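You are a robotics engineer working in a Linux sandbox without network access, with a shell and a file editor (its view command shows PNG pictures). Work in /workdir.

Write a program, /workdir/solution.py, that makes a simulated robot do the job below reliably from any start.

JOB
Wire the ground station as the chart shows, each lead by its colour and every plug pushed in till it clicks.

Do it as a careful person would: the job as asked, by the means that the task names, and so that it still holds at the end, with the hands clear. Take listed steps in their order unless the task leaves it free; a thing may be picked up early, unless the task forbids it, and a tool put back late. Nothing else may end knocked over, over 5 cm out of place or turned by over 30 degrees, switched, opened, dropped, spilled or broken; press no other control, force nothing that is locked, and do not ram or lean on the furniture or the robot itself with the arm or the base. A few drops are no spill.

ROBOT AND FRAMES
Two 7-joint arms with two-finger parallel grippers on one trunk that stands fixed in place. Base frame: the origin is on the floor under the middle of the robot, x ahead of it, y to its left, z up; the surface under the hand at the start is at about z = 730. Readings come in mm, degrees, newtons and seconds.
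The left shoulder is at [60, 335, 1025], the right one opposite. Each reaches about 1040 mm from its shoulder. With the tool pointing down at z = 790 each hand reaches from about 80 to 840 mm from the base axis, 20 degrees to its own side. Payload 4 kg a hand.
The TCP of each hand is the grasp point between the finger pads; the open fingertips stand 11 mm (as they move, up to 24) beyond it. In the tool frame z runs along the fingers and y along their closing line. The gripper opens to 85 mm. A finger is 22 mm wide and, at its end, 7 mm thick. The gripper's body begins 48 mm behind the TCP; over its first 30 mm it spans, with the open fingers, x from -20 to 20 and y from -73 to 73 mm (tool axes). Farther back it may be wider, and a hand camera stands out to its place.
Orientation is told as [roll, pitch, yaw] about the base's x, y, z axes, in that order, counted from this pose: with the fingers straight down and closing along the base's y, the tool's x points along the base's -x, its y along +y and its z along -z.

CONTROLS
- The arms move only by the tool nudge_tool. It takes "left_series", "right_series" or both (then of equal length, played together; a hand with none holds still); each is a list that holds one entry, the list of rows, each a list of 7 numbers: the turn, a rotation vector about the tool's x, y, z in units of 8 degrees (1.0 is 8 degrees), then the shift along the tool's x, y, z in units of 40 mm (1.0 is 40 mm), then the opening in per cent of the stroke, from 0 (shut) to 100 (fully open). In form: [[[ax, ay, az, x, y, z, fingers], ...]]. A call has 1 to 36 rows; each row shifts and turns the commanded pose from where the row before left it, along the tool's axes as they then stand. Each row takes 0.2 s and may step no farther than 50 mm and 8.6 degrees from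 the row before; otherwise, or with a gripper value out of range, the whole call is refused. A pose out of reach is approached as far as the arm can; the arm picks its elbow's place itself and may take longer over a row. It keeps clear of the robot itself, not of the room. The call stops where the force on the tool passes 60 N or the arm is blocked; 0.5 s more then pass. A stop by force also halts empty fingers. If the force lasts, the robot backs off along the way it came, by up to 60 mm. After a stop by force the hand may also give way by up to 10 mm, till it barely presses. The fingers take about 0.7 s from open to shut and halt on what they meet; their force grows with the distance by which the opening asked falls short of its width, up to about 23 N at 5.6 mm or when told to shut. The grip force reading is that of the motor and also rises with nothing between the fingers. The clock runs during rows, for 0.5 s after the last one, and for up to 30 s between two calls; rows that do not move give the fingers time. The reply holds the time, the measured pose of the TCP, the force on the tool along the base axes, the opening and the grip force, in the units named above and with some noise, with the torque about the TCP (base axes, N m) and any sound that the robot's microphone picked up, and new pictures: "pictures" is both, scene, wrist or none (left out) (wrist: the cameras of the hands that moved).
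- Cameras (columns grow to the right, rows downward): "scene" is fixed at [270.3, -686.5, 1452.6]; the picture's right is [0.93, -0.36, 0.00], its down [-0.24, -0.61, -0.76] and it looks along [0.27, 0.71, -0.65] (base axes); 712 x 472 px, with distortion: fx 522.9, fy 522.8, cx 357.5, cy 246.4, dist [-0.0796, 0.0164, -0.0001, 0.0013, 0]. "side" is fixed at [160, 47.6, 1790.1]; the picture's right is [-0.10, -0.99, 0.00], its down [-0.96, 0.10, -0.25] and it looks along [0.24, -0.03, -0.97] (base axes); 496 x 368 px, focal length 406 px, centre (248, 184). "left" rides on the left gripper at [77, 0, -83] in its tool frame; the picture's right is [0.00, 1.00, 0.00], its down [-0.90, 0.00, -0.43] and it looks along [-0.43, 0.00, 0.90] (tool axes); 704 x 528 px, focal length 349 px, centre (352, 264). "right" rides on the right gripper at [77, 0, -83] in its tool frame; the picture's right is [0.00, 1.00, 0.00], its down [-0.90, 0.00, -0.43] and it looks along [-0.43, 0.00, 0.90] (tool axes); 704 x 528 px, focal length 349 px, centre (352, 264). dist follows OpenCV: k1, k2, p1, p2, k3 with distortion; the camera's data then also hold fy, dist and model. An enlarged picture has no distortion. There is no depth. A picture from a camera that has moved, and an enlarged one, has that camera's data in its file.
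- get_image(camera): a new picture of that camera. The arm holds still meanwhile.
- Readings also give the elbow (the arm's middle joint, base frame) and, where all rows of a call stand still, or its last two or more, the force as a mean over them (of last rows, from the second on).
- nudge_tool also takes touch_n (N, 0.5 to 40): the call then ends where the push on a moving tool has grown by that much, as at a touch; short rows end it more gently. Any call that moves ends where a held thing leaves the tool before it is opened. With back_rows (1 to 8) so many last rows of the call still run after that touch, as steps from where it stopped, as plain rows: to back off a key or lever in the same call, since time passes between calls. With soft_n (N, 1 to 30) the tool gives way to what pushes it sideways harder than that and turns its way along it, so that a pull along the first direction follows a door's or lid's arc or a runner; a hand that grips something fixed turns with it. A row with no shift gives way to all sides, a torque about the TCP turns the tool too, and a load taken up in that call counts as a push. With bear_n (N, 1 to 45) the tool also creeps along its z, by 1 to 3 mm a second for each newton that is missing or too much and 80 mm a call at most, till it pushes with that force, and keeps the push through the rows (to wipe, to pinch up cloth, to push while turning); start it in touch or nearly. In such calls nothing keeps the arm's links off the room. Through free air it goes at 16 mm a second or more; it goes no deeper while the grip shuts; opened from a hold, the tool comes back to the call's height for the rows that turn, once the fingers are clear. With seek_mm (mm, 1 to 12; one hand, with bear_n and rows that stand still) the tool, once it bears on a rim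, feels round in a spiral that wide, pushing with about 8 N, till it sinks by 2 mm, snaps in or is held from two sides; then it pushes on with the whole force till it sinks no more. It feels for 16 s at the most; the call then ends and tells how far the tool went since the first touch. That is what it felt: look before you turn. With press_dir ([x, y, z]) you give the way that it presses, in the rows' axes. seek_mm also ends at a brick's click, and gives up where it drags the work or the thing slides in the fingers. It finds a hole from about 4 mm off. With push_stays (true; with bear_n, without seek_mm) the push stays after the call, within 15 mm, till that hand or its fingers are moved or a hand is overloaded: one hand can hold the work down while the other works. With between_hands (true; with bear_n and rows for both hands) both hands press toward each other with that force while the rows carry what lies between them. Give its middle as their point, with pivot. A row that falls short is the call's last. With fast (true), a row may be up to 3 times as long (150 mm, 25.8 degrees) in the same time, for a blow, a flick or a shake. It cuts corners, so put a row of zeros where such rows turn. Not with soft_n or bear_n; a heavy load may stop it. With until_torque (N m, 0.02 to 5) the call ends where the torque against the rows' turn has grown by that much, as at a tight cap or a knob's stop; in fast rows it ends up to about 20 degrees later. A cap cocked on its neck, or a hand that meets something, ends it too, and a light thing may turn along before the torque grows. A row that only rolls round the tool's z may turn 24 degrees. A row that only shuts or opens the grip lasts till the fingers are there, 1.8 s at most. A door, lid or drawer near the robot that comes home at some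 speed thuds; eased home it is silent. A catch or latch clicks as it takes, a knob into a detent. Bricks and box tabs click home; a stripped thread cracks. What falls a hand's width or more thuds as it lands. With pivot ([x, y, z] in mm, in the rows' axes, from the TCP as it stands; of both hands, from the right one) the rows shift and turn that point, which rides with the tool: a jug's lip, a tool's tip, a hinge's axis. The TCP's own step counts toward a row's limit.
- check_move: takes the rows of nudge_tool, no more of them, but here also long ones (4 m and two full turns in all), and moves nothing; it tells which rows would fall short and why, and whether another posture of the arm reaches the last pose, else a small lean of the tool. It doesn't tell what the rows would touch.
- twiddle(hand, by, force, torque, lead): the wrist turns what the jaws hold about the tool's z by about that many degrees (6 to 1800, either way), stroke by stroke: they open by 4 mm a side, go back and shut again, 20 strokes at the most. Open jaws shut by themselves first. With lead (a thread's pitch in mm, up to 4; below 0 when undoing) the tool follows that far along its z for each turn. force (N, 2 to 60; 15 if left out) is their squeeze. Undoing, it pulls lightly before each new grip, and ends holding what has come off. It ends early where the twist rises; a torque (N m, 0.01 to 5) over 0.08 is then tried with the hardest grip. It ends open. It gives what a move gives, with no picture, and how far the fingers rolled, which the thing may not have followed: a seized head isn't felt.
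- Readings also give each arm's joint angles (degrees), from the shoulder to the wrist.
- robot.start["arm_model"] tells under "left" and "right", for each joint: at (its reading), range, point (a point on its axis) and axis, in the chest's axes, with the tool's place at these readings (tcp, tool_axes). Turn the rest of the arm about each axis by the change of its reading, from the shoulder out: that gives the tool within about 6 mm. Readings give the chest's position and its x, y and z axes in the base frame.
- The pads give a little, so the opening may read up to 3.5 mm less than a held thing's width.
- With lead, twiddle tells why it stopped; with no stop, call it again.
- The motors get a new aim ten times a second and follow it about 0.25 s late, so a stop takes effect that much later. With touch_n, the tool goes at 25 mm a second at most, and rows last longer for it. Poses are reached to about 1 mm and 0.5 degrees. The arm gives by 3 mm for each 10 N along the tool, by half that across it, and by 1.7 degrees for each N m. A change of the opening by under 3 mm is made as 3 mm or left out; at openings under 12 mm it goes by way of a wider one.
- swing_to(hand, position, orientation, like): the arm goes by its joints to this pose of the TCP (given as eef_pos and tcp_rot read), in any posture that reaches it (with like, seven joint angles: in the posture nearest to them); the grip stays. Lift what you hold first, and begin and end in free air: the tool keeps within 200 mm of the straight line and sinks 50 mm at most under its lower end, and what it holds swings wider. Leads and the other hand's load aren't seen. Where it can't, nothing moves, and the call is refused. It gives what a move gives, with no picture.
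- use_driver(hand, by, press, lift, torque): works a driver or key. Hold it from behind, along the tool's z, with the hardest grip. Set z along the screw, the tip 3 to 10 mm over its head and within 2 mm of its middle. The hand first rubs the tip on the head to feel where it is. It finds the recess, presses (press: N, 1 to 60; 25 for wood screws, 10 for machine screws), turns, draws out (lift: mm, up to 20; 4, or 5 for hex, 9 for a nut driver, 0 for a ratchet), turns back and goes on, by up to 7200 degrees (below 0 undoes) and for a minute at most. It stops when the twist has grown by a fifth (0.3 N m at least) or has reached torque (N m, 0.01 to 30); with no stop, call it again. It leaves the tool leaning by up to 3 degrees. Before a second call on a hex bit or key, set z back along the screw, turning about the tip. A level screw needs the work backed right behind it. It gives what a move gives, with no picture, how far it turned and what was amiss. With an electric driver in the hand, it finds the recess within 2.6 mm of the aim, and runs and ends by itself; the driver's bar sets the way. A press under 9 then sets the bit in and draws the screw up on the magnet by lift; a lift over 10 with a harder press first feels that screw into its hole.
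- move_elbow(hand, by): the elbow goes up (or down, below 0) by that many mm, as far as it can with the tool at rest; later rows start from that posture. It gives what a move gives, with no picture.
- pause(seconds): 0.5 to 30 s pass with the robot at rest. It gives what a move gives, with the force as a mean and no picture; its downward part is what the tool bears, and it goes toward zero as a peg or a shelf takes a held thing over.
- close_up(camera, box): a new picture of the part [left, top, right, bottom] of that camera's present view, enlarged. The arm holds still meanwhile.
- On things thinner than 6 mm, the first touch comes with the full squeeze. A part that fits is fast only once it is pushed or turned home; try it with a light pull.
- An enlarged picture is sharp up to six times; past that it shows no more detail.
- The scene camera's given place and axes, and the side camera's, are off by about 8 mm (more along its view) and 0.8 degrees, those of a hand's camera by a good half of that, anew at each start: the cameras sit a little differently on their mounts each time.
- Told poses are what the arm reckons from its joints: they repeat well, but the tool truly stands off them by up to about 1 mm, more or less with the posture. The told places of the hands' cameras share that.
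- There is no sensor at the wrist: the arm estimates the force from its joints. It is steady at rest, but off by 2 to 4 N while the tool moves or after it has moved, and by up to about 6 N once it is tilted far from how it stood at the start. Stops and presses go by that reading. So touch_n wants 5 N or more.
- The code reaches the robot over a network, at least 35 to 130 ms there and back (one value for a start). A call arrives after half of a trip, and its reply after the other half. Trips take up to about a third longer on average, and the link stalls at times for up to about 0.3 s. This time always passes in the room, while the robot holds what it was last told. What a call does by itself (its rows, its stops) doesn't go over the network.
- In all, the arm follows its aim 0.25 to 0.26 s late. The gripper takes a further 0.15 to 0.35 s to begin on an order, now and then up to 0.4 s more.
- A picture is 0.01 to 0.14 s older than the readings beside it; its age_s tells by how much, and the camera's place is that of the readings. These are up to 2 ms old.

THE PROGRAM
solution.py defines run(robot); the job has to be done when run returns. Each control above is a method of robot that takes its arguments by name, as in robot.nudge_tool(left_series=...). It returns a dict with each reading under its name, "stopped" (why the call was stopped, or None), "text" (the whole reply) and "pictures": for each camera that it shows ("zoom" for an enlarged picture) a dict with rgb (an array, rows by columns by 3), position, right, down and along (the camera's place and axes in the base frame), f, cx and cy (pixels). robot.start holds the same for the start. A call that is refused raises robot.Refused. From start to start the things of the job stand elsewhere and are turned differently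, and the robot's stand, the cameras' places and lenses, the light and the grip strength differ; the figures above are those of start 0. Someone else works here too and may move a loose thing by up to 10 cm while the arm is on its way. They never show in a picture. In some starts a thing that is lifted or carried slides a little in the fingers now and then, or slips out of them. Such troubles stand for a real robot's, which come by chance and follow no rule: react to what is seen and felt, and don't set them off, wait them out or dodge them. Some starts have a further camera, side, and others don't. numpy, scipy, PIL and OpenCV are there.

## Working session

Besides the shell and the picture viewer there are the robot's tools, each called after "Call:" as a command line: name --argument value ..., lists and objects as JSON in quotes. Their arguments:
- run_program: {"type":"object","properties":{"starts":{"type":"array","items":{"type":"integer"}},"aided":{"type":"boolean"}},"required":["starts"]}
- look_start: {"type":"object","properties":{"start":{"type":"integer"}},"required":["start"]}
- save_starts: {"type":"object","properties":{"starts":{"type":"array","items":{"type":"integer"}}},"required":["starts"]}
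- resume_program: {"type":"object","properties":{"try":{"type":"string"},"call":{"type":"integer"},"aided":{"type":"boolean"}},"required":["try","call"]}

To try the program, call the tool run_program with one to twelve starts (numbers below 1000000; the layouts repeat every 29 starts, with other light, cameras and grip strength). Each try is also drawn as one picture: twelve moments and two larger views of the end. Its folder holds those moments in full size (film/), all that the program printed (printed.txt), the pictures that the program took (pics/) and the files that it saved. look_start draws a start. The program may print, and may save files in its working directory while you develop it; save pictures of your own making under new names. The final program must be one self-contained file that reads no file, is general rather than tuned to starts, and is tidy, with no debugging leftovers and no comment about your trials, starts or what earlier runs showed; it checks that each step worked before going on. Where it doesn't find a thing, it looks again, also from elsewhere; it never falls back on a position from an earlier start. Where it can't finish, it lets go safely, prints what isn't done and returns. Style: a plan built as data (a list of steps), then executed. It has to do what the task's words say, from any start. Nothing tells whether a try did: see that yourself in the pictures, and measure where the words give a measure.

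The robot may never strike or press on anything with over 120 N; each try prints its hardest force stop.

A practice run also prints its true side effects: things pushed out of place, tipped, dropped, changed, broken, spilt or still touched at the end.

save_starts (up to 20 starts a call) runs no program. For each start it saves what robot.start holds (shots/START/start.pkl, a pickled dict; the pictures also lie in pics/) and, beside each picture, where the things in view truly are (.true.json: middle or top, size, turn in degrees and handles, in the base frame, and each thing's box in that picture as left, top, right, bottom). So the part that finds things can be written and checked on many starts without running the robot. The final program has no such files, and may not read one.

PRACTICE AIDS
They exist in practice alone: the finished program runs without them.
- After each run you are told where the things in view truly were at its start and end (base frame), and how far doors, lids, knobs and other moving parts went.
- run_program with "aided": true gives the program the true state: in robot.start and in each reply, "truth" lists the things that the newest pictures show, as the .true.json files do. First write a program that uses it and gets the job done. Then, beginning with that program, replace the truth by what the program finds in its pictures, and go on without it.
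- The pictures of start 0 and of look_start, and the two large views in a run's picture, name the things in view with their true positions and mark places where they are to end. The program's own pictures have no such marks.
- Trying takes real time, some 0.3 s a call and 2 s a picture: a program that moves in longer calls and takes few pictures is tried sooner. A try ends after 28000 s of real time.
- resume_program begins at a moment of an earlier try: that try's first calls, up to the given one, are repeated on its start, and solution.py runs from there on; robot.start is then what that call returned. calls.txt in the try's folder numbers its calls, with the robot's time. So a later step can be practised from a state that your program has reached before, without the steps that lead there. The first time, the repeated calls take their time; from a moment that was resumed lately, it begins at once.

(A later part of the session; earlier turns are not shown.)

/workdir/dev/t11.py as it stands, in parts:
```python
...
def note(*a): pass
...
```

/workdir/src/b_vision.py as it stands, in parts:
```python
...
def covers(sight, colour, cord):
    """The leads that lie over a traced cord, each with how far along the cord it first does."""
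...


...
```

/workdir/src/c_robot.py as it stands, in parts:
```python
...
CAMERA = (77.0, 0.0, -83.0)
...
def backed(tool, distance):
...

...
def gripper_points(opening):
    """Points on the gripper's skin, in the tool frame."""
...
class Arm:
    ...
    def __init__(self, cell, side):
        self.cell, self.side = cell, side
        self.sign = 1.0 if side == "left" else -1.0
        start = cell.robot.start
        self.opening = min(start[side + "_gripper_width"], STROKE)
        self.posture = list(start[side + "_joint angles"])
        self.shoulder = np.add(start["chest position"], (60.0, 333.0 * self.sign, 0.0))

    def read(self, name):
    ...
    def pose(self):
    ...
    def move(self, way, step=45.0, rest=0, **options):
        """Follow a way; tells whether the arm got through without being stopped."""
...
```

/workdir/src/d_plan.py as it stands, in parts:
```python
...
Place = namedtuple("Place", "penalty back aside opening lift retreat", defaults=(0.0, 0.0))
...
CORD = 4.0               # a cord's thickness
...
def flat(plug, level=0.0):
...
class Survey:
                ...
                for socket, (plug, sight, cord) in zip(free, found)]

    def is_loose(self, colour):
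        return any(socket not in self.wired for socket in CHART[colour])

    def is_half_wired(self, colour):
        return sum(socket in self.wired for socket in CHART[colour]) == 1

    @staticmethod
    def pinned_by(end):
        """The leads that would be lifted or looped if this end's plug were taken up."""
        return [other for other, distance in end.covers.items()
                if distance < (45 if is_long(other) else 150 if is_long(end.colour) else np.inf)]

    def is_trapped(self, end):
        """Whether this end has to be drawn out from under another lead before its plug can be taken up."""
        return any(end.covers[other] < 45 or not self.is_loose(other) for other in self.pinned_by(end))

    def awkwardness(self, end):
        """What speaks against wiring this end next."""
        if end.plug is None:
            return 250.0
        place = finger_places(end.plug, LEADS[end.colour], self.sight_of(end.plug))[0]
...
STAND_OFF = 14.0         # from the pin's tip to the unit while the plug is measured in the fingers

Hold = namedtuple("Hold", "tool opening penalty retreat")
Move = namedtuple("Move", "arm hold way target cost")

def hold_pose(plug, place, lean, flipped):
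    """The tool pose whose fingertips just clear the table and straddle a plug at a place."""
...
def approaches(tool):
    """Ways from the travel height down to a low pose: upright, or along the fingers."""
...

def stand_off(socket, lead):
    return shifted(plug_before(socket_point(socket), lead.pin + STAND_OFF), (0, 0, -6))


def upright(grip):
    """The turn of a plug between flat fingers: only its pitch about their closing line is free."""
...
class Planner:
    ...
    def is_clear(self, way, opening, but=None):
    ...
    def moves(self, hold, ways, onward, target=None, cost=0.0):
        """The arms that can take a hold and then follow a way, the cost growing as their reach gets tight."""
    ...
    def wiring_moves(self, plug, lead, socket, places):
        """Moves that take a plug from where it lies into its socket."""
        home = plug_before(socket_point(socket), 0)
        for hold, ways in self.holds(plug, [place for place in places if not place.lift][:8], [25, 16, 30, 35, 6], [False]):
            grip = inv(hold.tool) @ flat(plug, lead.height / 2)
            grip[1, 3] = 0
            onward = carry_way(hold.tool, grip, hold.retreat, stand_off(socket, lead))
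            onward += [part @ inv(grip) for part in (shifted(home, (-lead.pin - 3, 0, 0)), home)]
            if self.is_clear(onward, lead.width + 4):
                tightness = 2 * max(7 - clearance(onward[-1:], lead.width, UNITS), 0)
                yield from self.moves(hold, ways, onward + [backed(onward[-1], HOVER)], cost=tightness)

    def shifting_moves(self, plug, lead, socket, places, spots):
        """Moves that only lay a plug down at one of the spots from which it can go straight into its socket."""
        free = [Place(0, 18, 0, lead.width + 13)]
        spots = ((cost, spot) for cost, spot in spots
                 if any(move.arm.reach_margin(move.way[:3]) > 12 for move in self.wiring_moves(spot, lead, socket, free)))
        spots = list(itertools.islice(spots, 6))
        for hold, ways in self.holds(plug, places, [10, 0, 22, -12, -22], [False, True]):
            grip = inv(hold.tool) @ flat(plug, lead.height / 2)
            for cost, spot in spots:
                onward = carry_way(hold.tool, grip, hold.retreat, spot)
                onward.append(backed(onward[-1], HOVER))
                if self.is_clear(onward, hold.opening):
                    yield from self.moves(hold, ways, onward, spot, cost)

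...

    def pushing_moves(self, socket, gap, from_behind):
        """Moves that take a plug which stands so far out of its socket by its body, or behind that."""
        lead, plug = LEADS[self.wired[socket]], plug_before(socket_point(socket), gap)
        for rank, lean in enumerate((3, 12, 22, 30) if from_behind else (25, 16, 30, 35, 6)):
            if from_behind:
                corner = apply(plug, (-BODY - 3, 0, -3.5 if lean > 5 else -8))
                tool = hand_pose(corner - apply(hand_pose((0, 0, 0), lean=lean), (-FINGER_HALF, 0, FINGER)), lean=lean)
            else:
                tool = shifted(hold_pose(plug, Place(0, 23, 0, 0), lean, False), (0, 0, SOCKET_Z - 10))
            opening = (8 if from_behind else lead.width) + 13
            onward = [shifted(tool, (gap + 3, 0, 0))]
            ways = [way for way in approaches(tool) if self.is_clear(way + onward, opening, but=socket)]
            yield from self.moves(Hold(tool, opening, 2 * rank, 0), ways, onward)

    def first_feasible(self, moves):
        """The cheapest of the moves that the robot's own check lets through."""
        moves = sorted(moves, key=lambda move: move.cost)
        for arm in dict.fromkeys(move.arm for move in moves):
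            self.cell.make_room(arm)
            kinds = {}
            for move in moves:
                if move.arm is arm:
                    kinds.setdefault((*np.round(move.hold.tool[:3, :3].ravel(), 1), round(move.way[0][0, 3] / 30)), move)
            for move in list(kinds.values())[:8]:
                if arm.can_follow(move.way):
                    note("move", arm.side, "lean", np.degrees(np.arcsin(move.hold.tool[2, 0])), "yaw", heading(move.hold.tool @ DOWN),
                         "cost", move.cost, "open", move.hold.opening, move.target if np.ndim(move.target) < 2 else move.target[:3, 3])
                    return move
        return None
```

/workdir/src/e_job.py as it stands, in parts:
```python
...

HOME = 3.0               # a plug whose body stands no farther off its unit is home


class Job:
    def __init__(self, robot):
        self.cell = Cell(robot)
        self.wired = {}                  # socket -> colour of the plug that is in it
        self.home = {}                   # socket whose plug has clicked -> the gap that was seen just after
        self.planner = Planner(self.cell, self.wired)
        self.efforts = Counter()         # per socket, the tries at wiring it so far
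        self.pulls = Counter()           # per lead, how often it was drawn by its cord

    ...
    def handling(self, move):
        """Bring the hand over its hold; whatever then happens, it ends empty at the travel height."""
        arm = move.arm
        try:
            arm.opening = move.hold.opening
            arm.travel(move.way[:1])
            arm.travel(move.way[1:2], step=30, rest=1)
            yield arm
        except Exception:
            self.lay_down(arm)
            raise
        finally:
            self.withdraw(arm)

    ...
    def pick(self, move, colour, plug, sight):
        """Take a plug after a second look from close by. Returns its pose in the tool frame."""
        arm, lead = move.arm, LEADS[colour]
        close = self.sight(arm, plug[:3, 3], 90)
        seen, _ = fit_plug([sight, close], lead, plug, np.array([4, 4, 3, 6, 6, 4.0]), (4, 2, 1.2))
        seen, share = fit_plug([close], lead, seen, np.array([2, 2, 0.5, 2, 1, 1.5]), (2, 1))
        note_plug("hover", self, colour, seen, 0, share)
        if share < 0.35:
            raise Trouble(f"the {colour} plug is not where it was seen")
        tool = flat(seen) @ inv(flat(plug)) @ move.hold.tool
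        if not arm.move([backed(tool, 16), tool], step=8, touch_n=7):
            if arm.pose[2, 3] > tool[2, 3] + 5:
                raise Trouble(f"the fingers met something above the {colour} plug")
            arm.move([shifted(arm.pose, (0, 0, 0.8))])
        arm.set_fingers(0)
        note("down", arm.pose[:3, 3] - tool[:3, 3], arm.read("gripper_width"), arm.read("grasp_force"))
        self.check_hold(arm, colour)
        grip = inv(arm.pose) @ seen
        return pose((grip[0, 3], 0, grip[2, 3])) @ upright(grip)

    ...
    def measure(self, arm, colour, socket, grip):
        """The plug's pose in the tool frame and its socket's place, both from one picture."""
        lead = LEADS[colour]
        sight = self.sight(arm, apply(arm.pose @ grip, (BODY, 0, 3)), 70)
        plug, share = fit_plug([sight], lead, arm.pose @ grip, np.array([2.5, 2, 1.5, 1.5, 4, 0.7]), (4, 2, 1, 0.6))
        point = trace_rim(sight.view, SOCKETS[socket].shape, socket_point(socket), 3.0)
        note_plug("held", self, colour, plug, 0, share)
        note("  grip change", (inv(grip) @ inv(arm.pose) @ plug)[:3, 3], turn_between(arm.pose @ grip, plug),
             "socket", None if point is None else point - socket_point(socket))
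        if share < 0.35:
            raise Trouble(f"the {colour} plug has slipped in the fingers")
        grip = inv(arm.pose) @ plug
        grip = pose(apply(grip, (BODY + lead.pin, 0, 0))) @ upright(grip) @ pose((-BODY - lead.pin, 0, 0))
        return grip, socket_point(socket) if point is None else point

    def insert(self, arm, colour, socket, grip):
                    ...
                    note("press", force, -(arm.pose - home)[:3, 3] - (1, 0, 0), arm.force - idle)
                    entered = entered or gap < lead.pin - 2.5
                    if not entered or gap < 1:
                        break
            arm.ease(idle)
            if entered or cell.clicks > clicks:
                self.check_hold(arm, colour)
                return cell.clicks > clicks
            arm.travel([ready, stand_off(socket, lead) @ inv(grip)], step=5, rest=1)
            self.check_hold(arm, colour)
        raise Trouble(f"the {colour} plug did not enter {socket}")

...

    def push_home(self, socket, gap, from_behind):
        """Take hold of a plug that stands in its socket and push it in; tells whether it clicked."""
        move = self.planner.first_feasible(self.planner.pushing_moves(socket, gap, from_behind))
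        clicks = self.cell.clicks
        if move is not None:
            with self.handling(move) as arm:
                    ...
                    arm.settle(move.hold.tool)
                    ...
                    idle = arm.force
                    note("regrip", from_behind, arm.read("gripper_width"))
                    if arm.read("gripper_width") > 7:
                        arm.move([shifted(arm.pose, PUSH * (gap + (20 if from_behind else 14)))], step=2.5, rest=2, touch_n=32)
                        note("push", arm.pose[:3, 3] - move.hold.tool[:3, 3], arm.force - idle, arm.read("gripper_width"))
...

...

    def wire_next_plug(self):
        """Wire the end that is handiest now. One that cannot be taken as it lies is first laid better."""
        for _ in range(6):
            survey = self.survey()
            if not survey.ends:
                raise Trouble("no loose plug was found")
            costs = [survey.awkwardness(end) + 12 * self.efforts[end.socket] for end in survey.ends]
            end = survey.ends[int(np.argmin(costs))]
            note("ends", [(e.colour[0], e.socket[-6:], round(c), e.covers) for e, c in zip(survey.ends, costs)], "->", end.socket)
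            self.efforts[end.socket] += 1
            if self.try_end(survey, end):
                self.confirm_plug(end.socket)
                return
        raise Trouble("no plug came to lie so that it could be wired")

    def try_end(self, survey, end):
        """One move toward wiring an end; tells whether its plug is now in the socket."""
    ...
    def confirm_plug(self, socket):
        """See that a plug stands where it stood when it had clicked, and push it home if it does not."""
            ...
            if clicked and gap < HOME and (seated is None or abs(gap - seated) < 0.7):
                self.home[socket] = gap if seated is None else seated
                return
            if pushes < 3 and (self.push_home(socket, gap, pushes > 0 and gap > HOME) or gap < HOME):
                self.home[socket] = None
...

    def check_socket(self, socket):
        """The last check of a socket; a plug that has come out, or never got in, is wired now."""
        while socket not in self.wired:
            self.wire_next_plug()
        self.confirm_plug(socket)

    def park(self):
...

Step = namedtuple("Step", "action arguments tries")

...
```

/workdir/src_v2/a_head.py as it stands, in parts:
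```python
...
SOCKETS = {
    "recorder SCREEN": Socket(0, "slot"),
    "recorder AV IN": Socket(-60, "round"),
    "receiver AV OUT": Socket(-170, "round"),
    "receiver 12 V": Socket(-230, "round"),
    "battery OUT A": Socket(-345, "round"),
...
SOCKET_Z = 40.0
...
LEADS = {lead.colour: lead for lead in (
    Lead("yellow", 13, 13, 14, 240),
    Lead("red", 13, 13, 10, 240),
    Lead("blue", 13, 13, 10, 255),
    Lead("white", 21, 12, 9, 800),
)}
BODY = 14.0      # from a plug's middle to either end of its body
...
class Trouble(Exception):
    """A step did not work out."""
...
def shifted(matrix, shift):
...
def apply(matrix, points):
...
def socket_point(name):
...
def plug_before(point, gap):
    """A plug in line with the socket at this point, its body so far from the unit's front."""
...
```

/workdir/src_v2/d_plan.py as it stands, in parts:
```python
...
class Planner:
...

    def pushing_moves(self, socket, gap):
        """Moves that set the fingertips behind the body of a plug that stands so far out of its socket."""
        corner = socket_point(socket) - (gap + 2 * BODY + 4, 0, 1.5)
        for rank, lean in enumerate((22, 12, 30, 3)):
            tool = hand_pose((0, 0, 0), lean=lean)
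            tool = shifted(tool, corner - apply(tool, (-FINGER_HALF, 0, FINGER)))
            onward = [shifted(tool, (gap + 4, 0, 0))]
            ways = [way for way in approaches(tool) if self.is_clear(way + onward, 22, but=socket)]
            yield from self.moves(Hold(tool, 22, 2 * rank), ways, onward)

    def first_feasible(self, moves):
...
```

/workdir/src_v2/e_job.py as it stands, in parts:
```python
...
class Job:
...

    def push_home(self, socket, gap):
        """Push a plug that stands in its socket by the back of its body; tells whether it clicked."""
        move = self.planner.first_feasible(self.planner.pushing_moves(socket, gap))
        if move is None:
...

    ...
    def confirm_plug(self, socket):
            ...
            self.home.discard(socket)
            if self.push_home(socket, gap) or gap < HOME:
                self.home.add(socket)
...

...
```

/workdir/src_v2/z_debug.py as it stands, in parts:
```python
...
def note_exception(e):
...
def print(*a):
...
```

View /tmp/m.png

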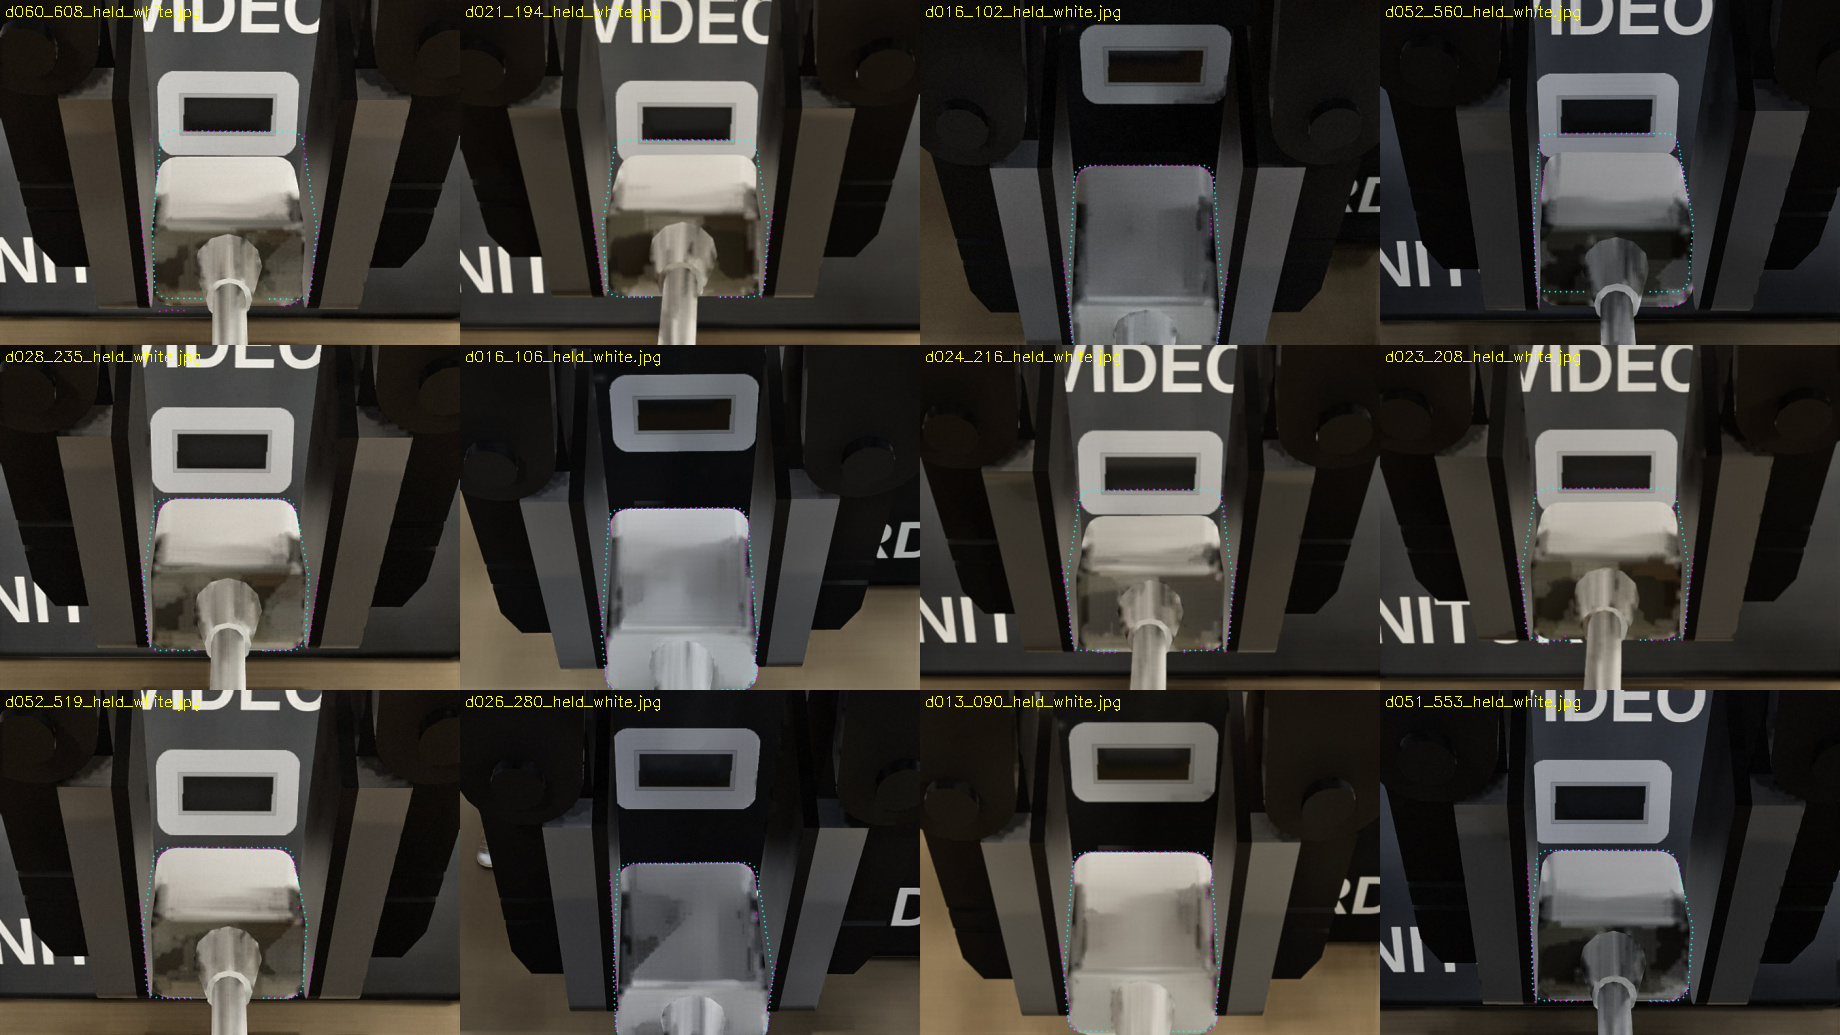

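```bash
cd /workdir && python3 - <<'EOF'
def sub(path, old, new, count=1):
    s=open(path).read()
    assert s.count(old)>=1, (path, old)
    open(path,'w').write(s.replace(old,new,count))
sub('src/d_plan.py','''def stand_off(socket, lead):
    return shifted(plug_before(socket_point(socket), lead.pin + STAND_OFF), (0, 0, -6))
''','''def stand_off(socket, lead, grip):
    """Where a held plug is measured: before its socket, and so low that the camera sees the two apart."""
    ray = np.array([BODY, 0, lead.height / 2]) - apply(inv(grip), CAMERA)
    drop = 16 + lead.height / 2 + (lead.pin + STAND_OFF) * ray[2] / ray[0]
    return shifted(plug_before(socket_point(socket), lead.pin + STAND_OFF), (0, 0, -np.clip(drop, 4, 16)))
''')
sub('src/d_plan.py','stand_off(socket, lead))','stand_off(socket, lead, grip))')
sub('src/e_job.py','stand_off(socket, lead) @','stand_off(socket, lead, grip) @')
sub('src/e_job.py','stand_off(socket, lead))','stand_off(socket, lead, grip))')
sub('src/e_job.py','apply(arm.pose @ grip, (BODY, 0, 3)), 70)','apply(arm.pose @ grip, (BODY, 0, 6)), 80)')

s=open('src/d_plan.py').read()
a=s.index('    def pushing_moves'); b=s.index('    def first_feasible')
s=s[:a]+'''    def pushing_moves(self, socket, gap):
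        """Moves that take hold of a plug which stands so far out of its socket."""
        opening, plug = LEADS[self.wired[socket]].width + 13, plug_before(socket_point(socket), gap)
        for rank, lean in enumerate(WIRING_LEANS):
            tool = shifted(hold_pose(plug, Place(0, 23, 0, opening), lean, False), (0, 0, SOCKET_Z - 10))
            onward = [shifted(tool, (gap + 3, 0, 0))]
            ways = [way for way in approaches(tool) if self.is_clear(way + onward, opening, but=socket)]
            yield from self.moves(Hold(tool, opening, 2 * rank, 0), ways, onward)

'''+s[b:]
open('src/d_plan.py','w').write(s)
sub('src/d_plan.py','[25, 16, 30, 35, 6], [False]','WIRING_LEANS, [False]')
sub('src/d_plan.py','''
Hold = namedtuple''','''WIRING_LEANS = (25, 16, 30, 35, 6)       # the fingers' lean on a plug that is pushed in, the handiest first

Hold = namedtuple''')
sub('src/d_plan.py','[10, 0, 22, -12, -22], [False, True]','(0, 10, -10, 22, -22), [False, True]')
sub('src/e_job.py','def push_home(self, socket, gap, from_behind):','def push_home(self, socket, gap):')
sub('src/e_job.py','pushing_moves(socket, gap, from_behind)','pushing_moves(socket, gap)')
sub('src/e_job.py','note("regrip", from_behind, ','note("regrip", ')
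sub('src/e_job.py','if arm.read("gripper_width") > 7:','if self.holds(arm, self.wired[socket]):')
sub('src/e_job.py','(gap + (20 if from_behind else 14))','(gap + 16)')
sub('src/e_job.py','self.push_home(socket, gap, pushes > 0 and gap > HOME) or','self.push_home(socket, gap) or')
sub('src/e_job.py','''    @staticmethod
    def check_hold(arm, colour):
        if abs(arm.read("gripper_width") - LEADS[colour].width) > 2:
''','''    @staticmethod
    def holds(arm, colour):
        return abs(arm.read("gripper_width") - LEADS[colour].width) <= 2

    def check_hold(self, arm, colour):
        if not self.holds(arm, colour):
''')
# lateral offset
sub('src/c_robot.py','''        self.shoulder =''','''        self.squint = 0.0            # how far aside from the fingers' middle the camera sees what they hold
        self.shoulder =''')
sub('src/e_job.py','''        tool = flat(seen) @ inv(flat(plug)) @ move.hold.tool
        if not arm.move([backed(tool, 16), tool], step=8, touch_n=7):
            if arm.pose[2, 3] > tool[2, 3] + 5:''','''        tool = flat(seen) @ inv(flat(plug)) @ move.hold.tool @ pose((0, -arm.squint, 0))
        if not arm.move([backed(tool, 16), tool], step=8, touch_n=7):
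            if apply(arm.pose, gripper_points(0))[:, 2].min() > CORD + 2:''')
sub('src/e_job.py','return pose((grip[0, 3], 0, grip[2, 3])) @ upright(grip)','return pose((grip[0, 3], arm.squint, grip[2, 3])) @ upright(grip)')
sub('src/e_job.py','''        grip = inv(arm.pose) @ plug
        grip = pose(apply''','''        grip = inv(arm.pose) @ plug
        arm.squint = float(np.clip(grip[1, 3], -3, 3))
        grip = pose(apply''')
# plan logic
sub('src/e_job.py','''        for _ in range(6):
            survey = self.survey()
            if not survey.ends:
                raise Trouble("no loose plug was found")
            costs = [survey.awkwardness(end) + 12 * self.efforts[end.socket] for end in survey.ends]
            end = survey.ends[int(np.argmin(costs))]
            note("ends", [(e.colour[0], e.socket[-6:], round(c), e.covers) for e, c in zip(survey.ends, costs)], "->", end.socket)
            self.efforts[end.socket] += 1
            if self.try_end(survey, end):
                self.confirm_plug(end.socket)
                return
        raise Trouble("no plug came to lie so that it could be wired")
''','''        while self.open_sockets():
            survey = self.survey()
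            ends = [end for end in survey.ends if end.socket in self.open_sockets()]
            if not ends:
                self.efforts.update(2 * self.open_sockets())
                raise Trouble("no loose plug was found")
            end = min(ends, key=lambda end: survey.awkwardness(end) + 12 * self.efforts[end.socket])
            note("ends", [(e.colour[0], e.socket[-6:], round(survey.awkwardness(e)), {k[0]: round(v) for k, v in e.covers.items()}) for e in ends], "->", end.socket)
            self.efforts[end.socket] += 1
            if self.try_end(survey, end):
                self.confirm_plug(end.socket)
                return
''')
sub('src/e_job.py','''    def wire_next_plug(self):''','''    def open_sockets(self):
        """The sockets that have no plug yet and are not given up."""
        return [socket for socket in SOCKETS if socket not in self.wired and self.efforts[socket] < MOST_EFFORTS]

    def wire_next_plug(self):''')
sub('src/e_job.py','''        while socket not in self.wired:
            self.wire_next_plug()
        self.confirm_plug(socket)
''','''        while socket in self.open_sockets():
            self.wire_next_plug()
        if socket in self.wired:
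            self.confirm_plug(socket)
''')
sub('src/e_job.py','''its unit is home
''','''its unit is home
MOST_EFFORTS = 14        # after so many tries a socket is given up
''')
s=open('src/e_job.py').read()
a=s.index('Step = namedtuple')
s=s[:a]+'''Step = namedtuple("Step", "action arguments tries vital")


def build_plan():
    plan = [Step(Job.find_station, (), 2, True), Step(Job.calibrate_cameras, (), 2, True)]
    plan += [Step(Job.wire_next_plug, (), 6, False) for _ in SOCKETS]
    plan += [Step(Job.check_socket, (socket,), 4, False) for socket in 2 * list(SOCKETS)]
    return plan


def execute(job, step):
    """Try a step till it works; tells whether it did."""
    for _ in range(step.tries):
        try:
            note("STEP", step.action.__name__, *step.arguments)
            step.action(job, *step.arguments)
            return True
        except Exception as trouble:
            note_exception(trouble)
            print(f"{step.action.__name__}: {trouble}")
    return False


def run(robot):
    job = Job(robot)
    for step in build_plan():
        if not execute(job, step) and step.vital:
            break
    execute(job, Step(Job.park, (), 2, False))
    missing = [socket for socket in SOCKETS if socket not in job.home]
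    print("Not done, no plug is home at: " + ", ".join(missing) if missing else "All leads are wired.")
'''
open('src/e_job.py','w').write(s)
# second pass of checks only where something has been handled since
sub('src/e_job.py','''        self.planner = Planner''','''        self.checked = set()             # sockets that were found in order since a lead was last touched
        self.planner = Planner''')
sub('src/e_job.py','''        arm = move.arm
        try:''','''        arm = move.arm
        self.checked.clear()
        try:''')
sub('src/e_job.py','''        if socket in self.wired:
            self.confirm_plug(socket)
''','''        if socket in self.wired and socket not in self.checked:
            self.confirm_plug(socket)
''')
sub('src/e_job.py','''                self.home[socket] = gap if seated is None else seated
''','''                self.home[socket] = gap if seated is None else seated
                self.checked.add(socket)
''')
EOF
python3 dev/build.py
```

```text
1590 lines
```

Call:
run_program --starts '[3,6,10,14,15,16,19,20,21,22,23,28]' --aided true

```text
start 3: the program ran to its end; ended at 1283 s after 535 calls; force stops 0; side effects: none; picture: runs/012_start3/film.png
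truly, at the start (base frame, mm): yellow lead middle [343.0, 146.0, 733.0]; yellow plug middle [435.0, 139.0, 736.0], turned -125.0 degrees; yellow plug middle [380.0, 61.0, 736.0], turned -125.0 degrees; red lead middle [320.0, -106.0, 733.0]; red plug middle [365.0, -28.0, 736.0], turned -62.0 degrees; red plug middle [410.0, -111.0, 736.0], turned -62.0 degrees; blue lead middle [241.0, -247.0, 734.0]; blue plug middle [309.0, -182.0, 737.0], turned -79.0 degrees; blue plug middle [327.0, -284.0, 736.0], turned -80.0 degrees; white lead middle [271.0, -55.0, 733.0]; white plug middle [414.0, 258.0, 736.0], turned -93.0 degrees; white plug middle [386.0, -371.0, 736.0], turned -92.0 degrees
truly, at the end (base frame, mm): yellow lead middle [385.0, 135.0, 762.0]; yellow plug middle [463.0, 190.0, 770.0], turned -90.0 degrees; yellow plug middle [463.0, 80.0, 770.0], turned -90.0 degrees; red lead middle [386.0, -37.0, 763.0]; red plug middle [461.0, 20.0, 770.0], turned -90.0 degrees; red plug middle [461.0, -95.0, 770.0], turned -90.0 degrees; blue lead middle [388.0, -221.0, 755.0]; blue plug middle [461.0, -155.0, 770.0], turned -90.0 degrees; blue plug middle [461.0, -290.0, 770.0], turned -90.0 degrees; white lead middle [340.0, -57.0, 739.0]; white plug middle [460.0, 250.0, 770.0], turned -90.0 degrees; white plug middle [372.0, -323.0, 736.0], turned -83.0 degrees
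Not done, no plug is home at: monitor VIDEO

start 6: the program ran to its end; ended at 926 s after 580 calls; force stops 0; side effects: none; picture: runs/012_start6/film.png
truly, at the start (base frame, mm): yellow lead middle [446.0, 361.0, 733.0]; yellow plug middle [538.0, 366.0, 736.0], turned -118.0 degrees; yellow plug middle [494.0, 282.0, 736.0], turned -118.0 degrees; red lead middle [494.0, 79.0, 733.0]; red plug middle [528.0, 163.0, 736.0], turned -54.0 degrees; red plug middle [585.0, 86.0, 736.0], turned -54.0 degrees; blue lead middle [445.0, -107.0, 733.0]; blue plug middle [487.0, -23.0, 736.0], turned -59.0 degrees; blue plug middle [540.0, -114.0, 736.0], turned -61.0 degrees; white lead middle [356.0, 141.0, 656.0]; white plug middle [457.0, 440.0, 741.0], turned -67.0 degrees; white plug middle [463.0, -167.0, 740.0], turned -118.0 degrees
truly, at the end (base frame, mm): yellow lead middle [535.0, 285.0, 762.0]; yellow plug middle [613.0, 340.0, 770.0], turned -91.0 degrees; yellow plug middle [613.0, 230.0, 770.0], turned -90.0 degrees; red lead middle [536.0, 113.0, 763.0]; red plug middle [611.0, 170.0, 770.0], turned -90.0 degrees; red plug middle [611.0, 55.0, 770.0], turned -90.0 degrees; blue lead middle [536.0, -73.0, 762.0]; blue plug middle [611.0, -5.0, 770.0], turned -90.0 degrees; blue plug middle [611.0, -140.0, 770.0], turned -90.0 degrees; white lead middle [455.0, 96.0, 740.0]; white plug middle [610.0, 400.0, 771.0], turned -90.0 degrees; white plug middle [610.0, -210.0, 770.0], turned -90.0 degrees
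wire_next_plug: the fingers do not hold the white plug
wire_next_plug: the fingers do not hold the white plug
wire_next_plug: the fingers do not hold the white plug
wire_next_plug: the fingers do not hold the white plug
wire_next_plug: the fingers do not hold the white plug
wire_next_plug: the fingers do not hold the white plug
wire_next_plug: the fingers do not hold the white plug
wire_next_plug: the fingers do not hold the white plug
wire_next_plug: the fingers do not hold the white plug
wire_next_plug: the fingers do not hold the white plug
wire_next_plug: the fingers do not hold the white plug
wire_next_plug: the fingers do not hold the white plug
check_socket: the fingers do not hold the white plug
check_socket: the fingers do not hold the white plug
check_socket: the white plug did not enter monitor VIDEO
All leads are wired.

start 10: the program ran to its end; ended at 434 s after 257 calls; force stops 0; side effects: none; picture: runs/012_start10/film.png
truly, at the start (base frame, mm): yellow lead middle [384.0, 6.0, 735.0]; yellow plug middle [429.0, 86.0, 737.0], turned -62.0 degrees; yellow plug middle [479.0, -1.0, 736.0], turned -64.0 degrees; red lead middle [363.0, 4.0, 733.0]; red plug middle [454.0, 27.0, 736.0], turned -106.0 degrees; red plug middle [421.0, -63.0, 736.0], turned -106.0 degrees; blue lead middle [393.0, -198.0, 733.0]; blue plug middle [431.0, -111.0, 736.0], turned -58.0 degrees; blue plug middle [488.0, -200.0, 736.0], turned -58.0 degrees; white lead middle [334.0, -74.0, 732.0]; white plug middle [490.0, 232.0, 736.0], turned -94.0 degrees; white plug middle [440.0, -396.0, 736.0], turned -95.0 degrees; wiring chart middle [821.0, 65.0, 863.0], turned -88.0 degrees
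truly, at the end (base frame, mm): yellow lead middle [485.0, 135.0, 762.0]; yellow plug middle [563.0, 190.0, 770.0], turned -90.0 degrees; yellow plug middle [563.0, 80.0, 770.0], turned -90.0 degrees; red lead middle [486.0, -38.0, 762.0]; red plug middle [561.0, 20.0, 770.0], turned -90.0 degrees; red plug middle [561.0, -95.0, 770.0], turned -90.0 degrees; blue lead middle [486.0, -222.0, 761.0]; blue plug middle [561.0, -155.0, 770.0], turned -90.0 degrees; blue plug middle [561.0, -290.0, 770.0], turned -90.0 degrees; white lead middle [407.0, -62.0, 739.0]; white plug middle [560.0, 250.0, 770.0], turned -90.0 degrees; white plug middle [560.0, -360.0, 770.0], turned -90.0 degrees
All leads are wired.

start 14: the program ran to its end; ended at 1223 s after 609 calls; force stops 0; side effects: none; picture: runs/012_start14/film.png
truly, at the start (base frame, mm): yellow lead middle [349.0, 156.0, 733.0]; yellow plug middle [442.0, 155.0, 736.0], turned -122.0 degrees; yellow plug middle [392.0, 74.0, 736.0], turned -122.0 degrees; red lead middle [341.0, -52.0, 733.0]; red plug middle [409.0, 8.0, 736.0], turned -80.0 degrees; red plug middle [425.0, -86.0, 736.0], turned -80.0 degrees; blue lead middle [303.0, -193.0, 733.0]; blue plug middle [387.0, -149.0, 736.0], turned -96.0 degrees; blue plug middle [376.0, -253.0, 736.0], turned -96.0 degrees; white lead middle [249.0, -28.0, 649.0]; white plug middle [339.0, 279.0, 740.0], turned -62.0 degrees; white plug middle [358.0, -323.0, 740.0], turned -111.0 degrees; wiring chart middle [793.0, -85.0, 863.0], turned -103.0 degrees
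truly, at the end (base frame, mm): yellow lead middle [435.0, 135.0, 762.0]; yellow plug middle [513.0, 190.0, 770.0], turned -90.0 degrees; yellow plug middle [513.0, 80.0, 770.0], turned -90.0 degrees; red lead middle [436.0, -38.0, 763.0]; red plug middle [511.0, 20.0, 770.0], turned -90.0 degrees; red plug middle [511.0, -95.0, 770.0], turned -89.0 degrees; blue lead middle [436.0, -223.0, 762.0]; blue plug middle [511.0, -155.0, 770.0], turned -90.0 degrees; blue plug middle [511.0, -290.0, 770.0], turned -89.0 degrees; white lead middle [357.0, -80.0, 736.0]; white plug middle [510.0, 250.0, 770.0], turned -89.0 degrees; white plug middle [446.0, -399.0, 736.0], turned -84.0 degrees
wire_next_plug: the fingers do not hold the white plug
wire_next_plug: the fingers do not hold the white plug
wire_next_plug: the fingers do not hold the white plug
wire_next_plug: the fingers do not hold the white plug
wire_next_plug: the fingers do not hold the white plug
wire_next_plug: the fingers do not hold the white plug
wire_next_plug: the fingers do not hold the white plug
wire_next_plug: the fingers do not hold the white plug
wire_next_plug: the fingers do not hold the white plug
wire_next_plug: the fingers do not hold the white plug
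wire_next_plug: the fingers do not hold the white plug
wire_next_plug: the fingers do not hold the white plug
check_socket: the fingers do not hold the white plug
check_socket: the fingers do not hold the white plug
Not done, no plug is home at: monitor VIDEO

start 15: the program ran to its end; ended at 465 s after 285 calls; force stops 0; side effects: none; picture: runs/012_start15/film.png
truly, at the start (base frame, mm): yellow lead middle [435.0, 193.0, 733.0]; yellow plug middle [502.0, 257.0, 736.0], turned -77.0 degrees; yellow plug middle [523.0, 165.0, 736.0], turned -77.0 degrees; red lead middle [497.0, 57.0, 733.0]; red plug middle [577.0, 99.0, 736.0], turned -95.0 degrees; red plug middle [570.0, 4.0, 736.0], turned -94.0 degrees; blue lead middle [465.0, 32.0, 734.0]; blue plug middle [557.0, 51.0, 736.0], turned -112.0 degrees; blue plug middle [518.0, -46.0, 736.0], turned -113.0 degrees; white lead middle [401.0, 15.0, 732.0]; white plug middle [524.0, 333.0, 736.0], turned -89.0 degrees; white plug middle [539.0, -297.0, 736.0], turned -89.0 degrees
truly, at the end (base frame, mm): yellow lead middle [535.0, 235.0, 763.0]; yellow plug middle [613.0, 290.0, 770.0], turned -90.0 degrees; yellow plug middle [613.0, 180.0, 770.0], turned -90.0 degrees; red lead middle [536.0, 63.0, 763.0]; red plug middle [611.0, 120.0, 770.0], turned -90.0 degrees; red plug middle [611.0, 5.0, 770.0], turned -90.0 degrees; blue lead middle [536.0, -122.0, 761.0]; blue plug middle [611.0, -55.0, 770.0], turned -90.0 degrees; blue plug middle [611.0, -190.0, 770.0], turned -90.0 degrees; white lead middle [460.0, 34.0, 740.0]; white plug middle [610.0, 350.0, 771.0], turned -89.0 degrees; white plug middle [611.0, -260.0, 770.0], turned -90.0 degrees
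All leads are wired.

start 16: the program ran to its end; ended at 401 s after 241 calls; force stops 0; side effects: none; picture: runs/012_start16/film.png
truly, at the start (base frame, mm): yellow lead middle [473.0, 225.0, 733.0]; yellow plug middle [561.0, 253.0, 736.0], turned -104.0 degrees; yellow plug middle [539.0, 160.0, 736.0], turned -104.0 degrees; red lead middle [497.0, 48.0, 733.0]; red plug middle [587.0, 45.0, 736.0], turned -123.0 degrees; red plug middle [535.0, -34.0, 736.0], turned -123.0 degrees; blue lead middle [414.0, -96.0, 733.0]; blue plug middle [460.0, -13.0, 736.0], turned -63.0 degrees; blue plug middle [508.0, -106.0, 736.0], turned -63.0 degrees; white lead middle [397.0, 90.0, 732.0]; white plug middle [547.0, 396.0, 736.0], turned -94.0 degrees; white plug middle [507.0, -233.0, 736.0], turned -94.0 degrees
truly, at the end (base frame, mm): yellow lead middle [535.0, 235.0, 763.0]; yellow plug middle [613.0, 290.0, 770.0], turned -90.0 degrees; yellow plug middle [613.0, 180.0, 770.0], turned -90.0 degrees; red lead middle [536.0, 63.0, 762.0]; red plug middle [611.0, 120.0, 770.0], turned -90.0 degrees; red plug middle [611.0, 5.0, 770.0], turned -90.0 degrees; blue lead middle [535.0, -122.0, 763.0]; blue plug middle [611.0, -55.0, 771.0], turned -90.0 degrees; blue plug middle [611.0, -190.0, 770.0], turned -91.0 degrees; white lead middle [463.0, 59.0, 740.0]; white plug middle [610.0, 350.0, 771.0], turned -90.0 degrees; white plug middle [611.0, -260.0, 770.0], turned -90.0 degrees
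All leads are wired.

start 19: the program ran to its end; ended at 615 s after 363 calls; force stops 0; side effects: none; picture: runs/012_start19/film.png
truly, at the start (base frame, mm): yellow lead middle [408.0, 79.0, 733.0]; yellow plug middle [470.0, 147.0, 736.0], turned -73.0 degrees; yellow plug middle [498.0, 56.0, 737.0], turned -73.0 degrees; red lead middle [497.0, 75.0, 733.0]; red plug middle [578.0, 115.0, 736.0], turned -95.0 degrees; red plug middle [570.0, 20.0, 736.0], turned -95.0 degrees; blue lead middle [405.0, -170.0, 733.0]; blue plug middle [499.0, -162.0, 736.0], turned -118.0 degrees; blue plug middle [449.0, -254.0, 736.0], turned -118.0 degrees; white lead middle [512.0, 67.0, 734.0]; white plug middle [646.0, 382.0, 736.0], turned -96.0 degrees; white plug middle [576.0, -244.0, 736.0], turned -96.0 degrees
truly, at the end (base frame, mm): yellow lead middle [535.0, 135.0, 761.0]; yellow plug middle [613.0, 190.0, 770.0], turned -90.0 degrees; yellow plug middle [613.0, 80.0, 769.0], turned -89.0 degrees; red lead middle [536.0, -38.0, 761.0]; red plug middle [611.0, 20.0, 770.0], turned -90.0 degrees; red plug middle [611.0, -95.0, 770.0], turned -90.0 degrees; blue lead middle [536.0, -223.0, 757.0]; blue plug middle [611.0, -155.0, 770.0], turned -90.0 degrees; blue plug middle [611.0, -290.0, 770.0], turned -90.0 degrees; white lead middle [509.0, -60.0, 746.0]; white plug middle [610.0, 250.0, 770.0], turned -90.0 degrees; white plug middle [611.0, -360.0, 770.0], turned -90.0 degrees
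All leads are wired.

start 20: the program ran to its end; ended at 444 s after 262 calls; force stops 0; side effects: none; picture: runs/012_start20/film.png
truly, at the start (base frame, mm): yellow lead middle [539.0, 75.0, 733.0]; yellow plug middle [614.0, 129.0, 736.0], turned -86.0 degrees; yellow plug middle [621.0, 34.0, 736.0], turned -86.0 degrees; red lead middle [461.0, 77.0, 734.0]; red plug middle [552.0, 82.0, 737.0], turned -118.0 degrees; red plug middle [506.0, -2.0, 736.0], turned -119.0 degrees; blue lead middle [537.0, -237.0, 733.0]; blue plug middle [626.0, -204.0, 736.0], turned -103.0 degrees; blue plug middle [602.0, -306.0, 736.0], turned -103.0 degrees; white lead middle [445.0, -121.0, 732.0]; white plug middle [567.0, 198.0, 736.0], turned -88.0 degrees; white plug middle [586.0, -431.0, 736.0], turned -88.0 degrees
truly, at the end (base frame, mm): yellow lead middle [585.0, 85.0, 763.0]; yellow plug middle [663.0, 140.0, 770.0], turned -90.0 degrees; yellow plug middle [663.0, 30.0, 770.0], turned -90.0 degrees; red lead middle [586.0, -88.0, 761.0]; red plug middle [661.0, -30.0, 770.0], turned -90.0 degrees; red plug middle [661.0, -145.0, 770.0], turned -90.0 degrees; blue lead middle [586.0, -272.0, 760.0]; blue plug middle [661.0, -205.0, 770.0], turned -90.0 degrees; blue plug middle [661.0, -340.0, 770.0], turned -90.0 degrees; white lead middle [507.0, -112.0, 740.0]; white plug middle [660.0, 200.0, 770.0], turned -90.0 degrees; white plug middle [661.0, -410.0, 770.0], turned -90.0 degrees
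All leads are wired.

start 21: the program ran to its end; ended at 450 s after 258 calls; force stops 0; side effects: none; picture: runs/012_start21/film.png
truly, at the start (base frame, mm): yellow lead middle [365.0, 159.0, 733.0]; yellow plug middle [428.0, 227.0, 736.0], turned -74.0 degrees; yellow plug middle [454.0, 136.0, 736.0], turned -74.0 degrees; red lead middle [414.0, -58.0, 733.0]; red plug middle [480.0, 5.0, 736.0], turned -78.0 degrees; red plug middle [500.0, -88.0, 736.0], turned -78.0 degrees; blue lead middle [347.0, -136.0, 736.0]; blue plug middle [425.0, -78.0, 737.0], turned -86.0 degrees; blue plug middle [426.0, -184.0, 737.0], turned -84.0 degrees; white lead middle [342.0, -9.0, 731.0]; white plug middle [412.0, 325.0, 736.0], turned -79.0 degrees; white plug middle [529.0, -295.0, 736.0], turned -79.0 degrees
truly, at the end (base frame, mm): yellow lead middle [485.0, 185.0, 763.0]; yellow plug middle [563.0, 240.0, 770.0], turned -90.0 degrees; yellow plug middle [563.0, 130.0, 770.0], turned -90.0 degrees; red lead middle [486.0, 12.0, 761.0]; red plug middle [561.0, 70.0, 770.0], turned -90.0 degrees; red plug middle [561.0, -45.0, 770.0], turned -90.0 degrees; blue lead middle [486.0, -173.0, 760.0]; blue plug middle [561.0, -105.0, 769.0], turned -90.0 degrees; blue plug middle [561.0, -240.0, 770.0], turned -90.0 degrees; white lead middle [407.0, -10.0, 740.0]; white plug middle [560.0, 300.0, 770.0], turned -90.0 degrees; white plug middle [560.0, -310.0, 770.0], turned -90.0 degrees
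All leads are wired.

start 22: the program ran to its end; ended at 488 s after 297 calls; force stops 0; side effects: none; picture: runs/012_start22/film.png
truly, at the start (base frame, mm): yellow lead middle [307.0, 165.0, 733.0]; yellow plug middle [369.0, 234.0, 736.0], turned -73.0 degrees; yellow plug middle [397.0, 143.0, 736.0], turned -73.0 degrees; red lead middle [344.0, 2.0, 733.0]; red plug middle [390.0, 80.0, 736.0], turned -63.0 degrees; red plug middle [434.0, -4.0, 736.0], turned -62.0 degrees; blue lead middle [284.0, -201.0, 733.0]; blue plug middle [353.0, -136.0, 736.0], turned -80.0 degrees; blue plug middle [371.0, -239.0, 736.0], turned -80.0 degrees; white lead middle [218.0, -5.0, 713.0]; white plug middle [405.0, 289.0, 736.0], turned -94.0 degrees; white plug middle [301.0, -332.0, 736.0], turned -98.0 degrees; wiring chart middle [732.0, 49.0, 863.0], turned -73.0 degrees
truly, at the end (base frame, mm): yellow lead middle [385.0, 185.0, 763.0]; yellow plug middle [463.0, 240.0, 770.0], turned -90.0 degrees; yellow plug middle [463.0, 130.0, 770.0], turned -90.0 degrees; red lead middle [386.0, 13.0, 762.0]; red plug middle [461.0, 70.0, 770.0], turned -90.0 degrees; red plug middle [461.0, -45.0, 770.0], turned -90.0 degrees; blue lead middle [386.0, -173.0, 761.0]; blue plug middle [461.0, -105.0, 769.0], turned -90.0 degrees; blue plug middle [461.0, -240.0, 770.0], turned -89.0 degrees; white lead middle [307.0, -2.0, 740.0]; white plug middle [460.0, 300.0, 770.0], turned -89.0 degrees; white plug middle [460.0, -310.0, 771.0], turned -90.0 degrees
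All leads are wired.

start 23: the program ran to its end; ended at 425 s after 258 calls; force stops 0; side effects: none; picture: runs/012_start23/film.png
truly, at the start (base frame, mm): yellow lead middle [547.0, 269.0, 733.0]; yellow plug middle [623.0, 322.0, 736.0], turned -86.0 degrees; yellow plug middle [629.0, 227.0, 736.0], turned -86.0 degrees; red lead middle [532.0, 100.0, 733.0]; red plug middle [582.0, 175.0, 736.0], turned -65.0 degrees; red plug middle [622.0, 89.0, 736.0], turned -65.0 degrees; blue lead middle [494.0, -56.0, 733.0]; blue plug middle [583.0, -73.0, 736.0], turned -137.0 degrees; blue plug middle [516.0, -150.0, 736.0], turned -135.0 degrees; white lead middle [434.0, 71.0, 732.0]; white plug middle [548.0, 391.0, 736.0], turned -87.0 degrees; white plug middle [582.0, -238.0, 736.0], turned -92.0 degrees
truly, at the end (base frame, mm): yellow lead middle [585.0, 235.0, 763.0]; yellow plug middle [663.0, 290.0, 770.0], turned -90.0 degrees; yellow plug middle [663.0, 180.0, 770.0], turned -90.0 degrees; red lead middle [585.0, 62.0, 765.0]; red plug middle [661.0, 120.0, 770.0], turned -90.0 degrees; red plug middle [660.0, 5.0, 771.0], turned -90.0 degrees; blue lead middle [586.0, -123.0, 761.0]; blue plug middle [661.0, -55.0, 770.0], turned -90.0 degrees; blue plug middle [661.0, -190.0, 770.0], turned -90.0 degrees; white lead middle [507.0, 52.0, 740.0]; white plug middle [660.0, 350.0, 771.0], turned -90.0 degrees; white plug middle [660.0, -260.0, 770.0], turned -90.0 degrees
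All leads are wired.

start 28: the program ran to its end; ended at 412 s after 244 calls; force stops 0; side effects: none; picture: runs/012_start28/film.png
truly, at the start (base frame, mm): yellow lead middle [320.0, 132.0, 733.0]; yellow plug middle [392.0, 183.0, 736.0], turned -88.0 degrees; yellow plug middle [407.0, 91.0, 736.0], turned -88.0 degrees; red lead middle [279.0, -40.0, 736.0]; red plug middle [329.0, 33.0, 737.0], turned -69.0 degrees; red plug middle [371.0, -53.0, 736.0], turned -68.0 degrees; blue lead middle [325.0, -181.0, 733.0]; blue plug middle [418.0, -166.0, 736.0], turned -115.0 degrees; blue plug middle [374.0, -261.0, 736.0], turned -115.0 degrees; white lead middle [291.0, -5.0, 732.0]; white plug middle [424.0, 309.0, 736.0], turned -86.0 degrees; white plug middle [424.0, -321.0, 736.0], turned -90.0 degrees; wiring chart middle [746.0, 64.0, 863.0], turned -92.0 degrees
truly, at the end (base frame, mm): yellow lead middle [385.0, 135.0, 763.0]; yellow plug middle [463.0, 190.0, 770.0], turned -90.0 degrees; yellow plug middle [463.0, 80.0, 770.0], turned -90.0 degrees; red lead middle [386.0, -37.0, 762.0]; red plug middle [461.0, 20.0, 770.0], turned -90.0 degrees; red plug middle [461.0, -95.0, 770.0], turned -90.0 degrees; blue lead middle [386.0, -223.0, 761.0]; blue plug middle [461.0, -155.0, 770.0], turned -90.0 degrees; blue plug middle [461.0, -290.0, 770.0], turned -90.0 degrees; white lead middle [322.0, -39.0, 740.0]; white plug middle [460.0, 250.0, 771.0], turned -90.0 degrees; white plug middle [461.0, -360.0, 770.0], turned -90.0 degrees
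All leads are wired.
```

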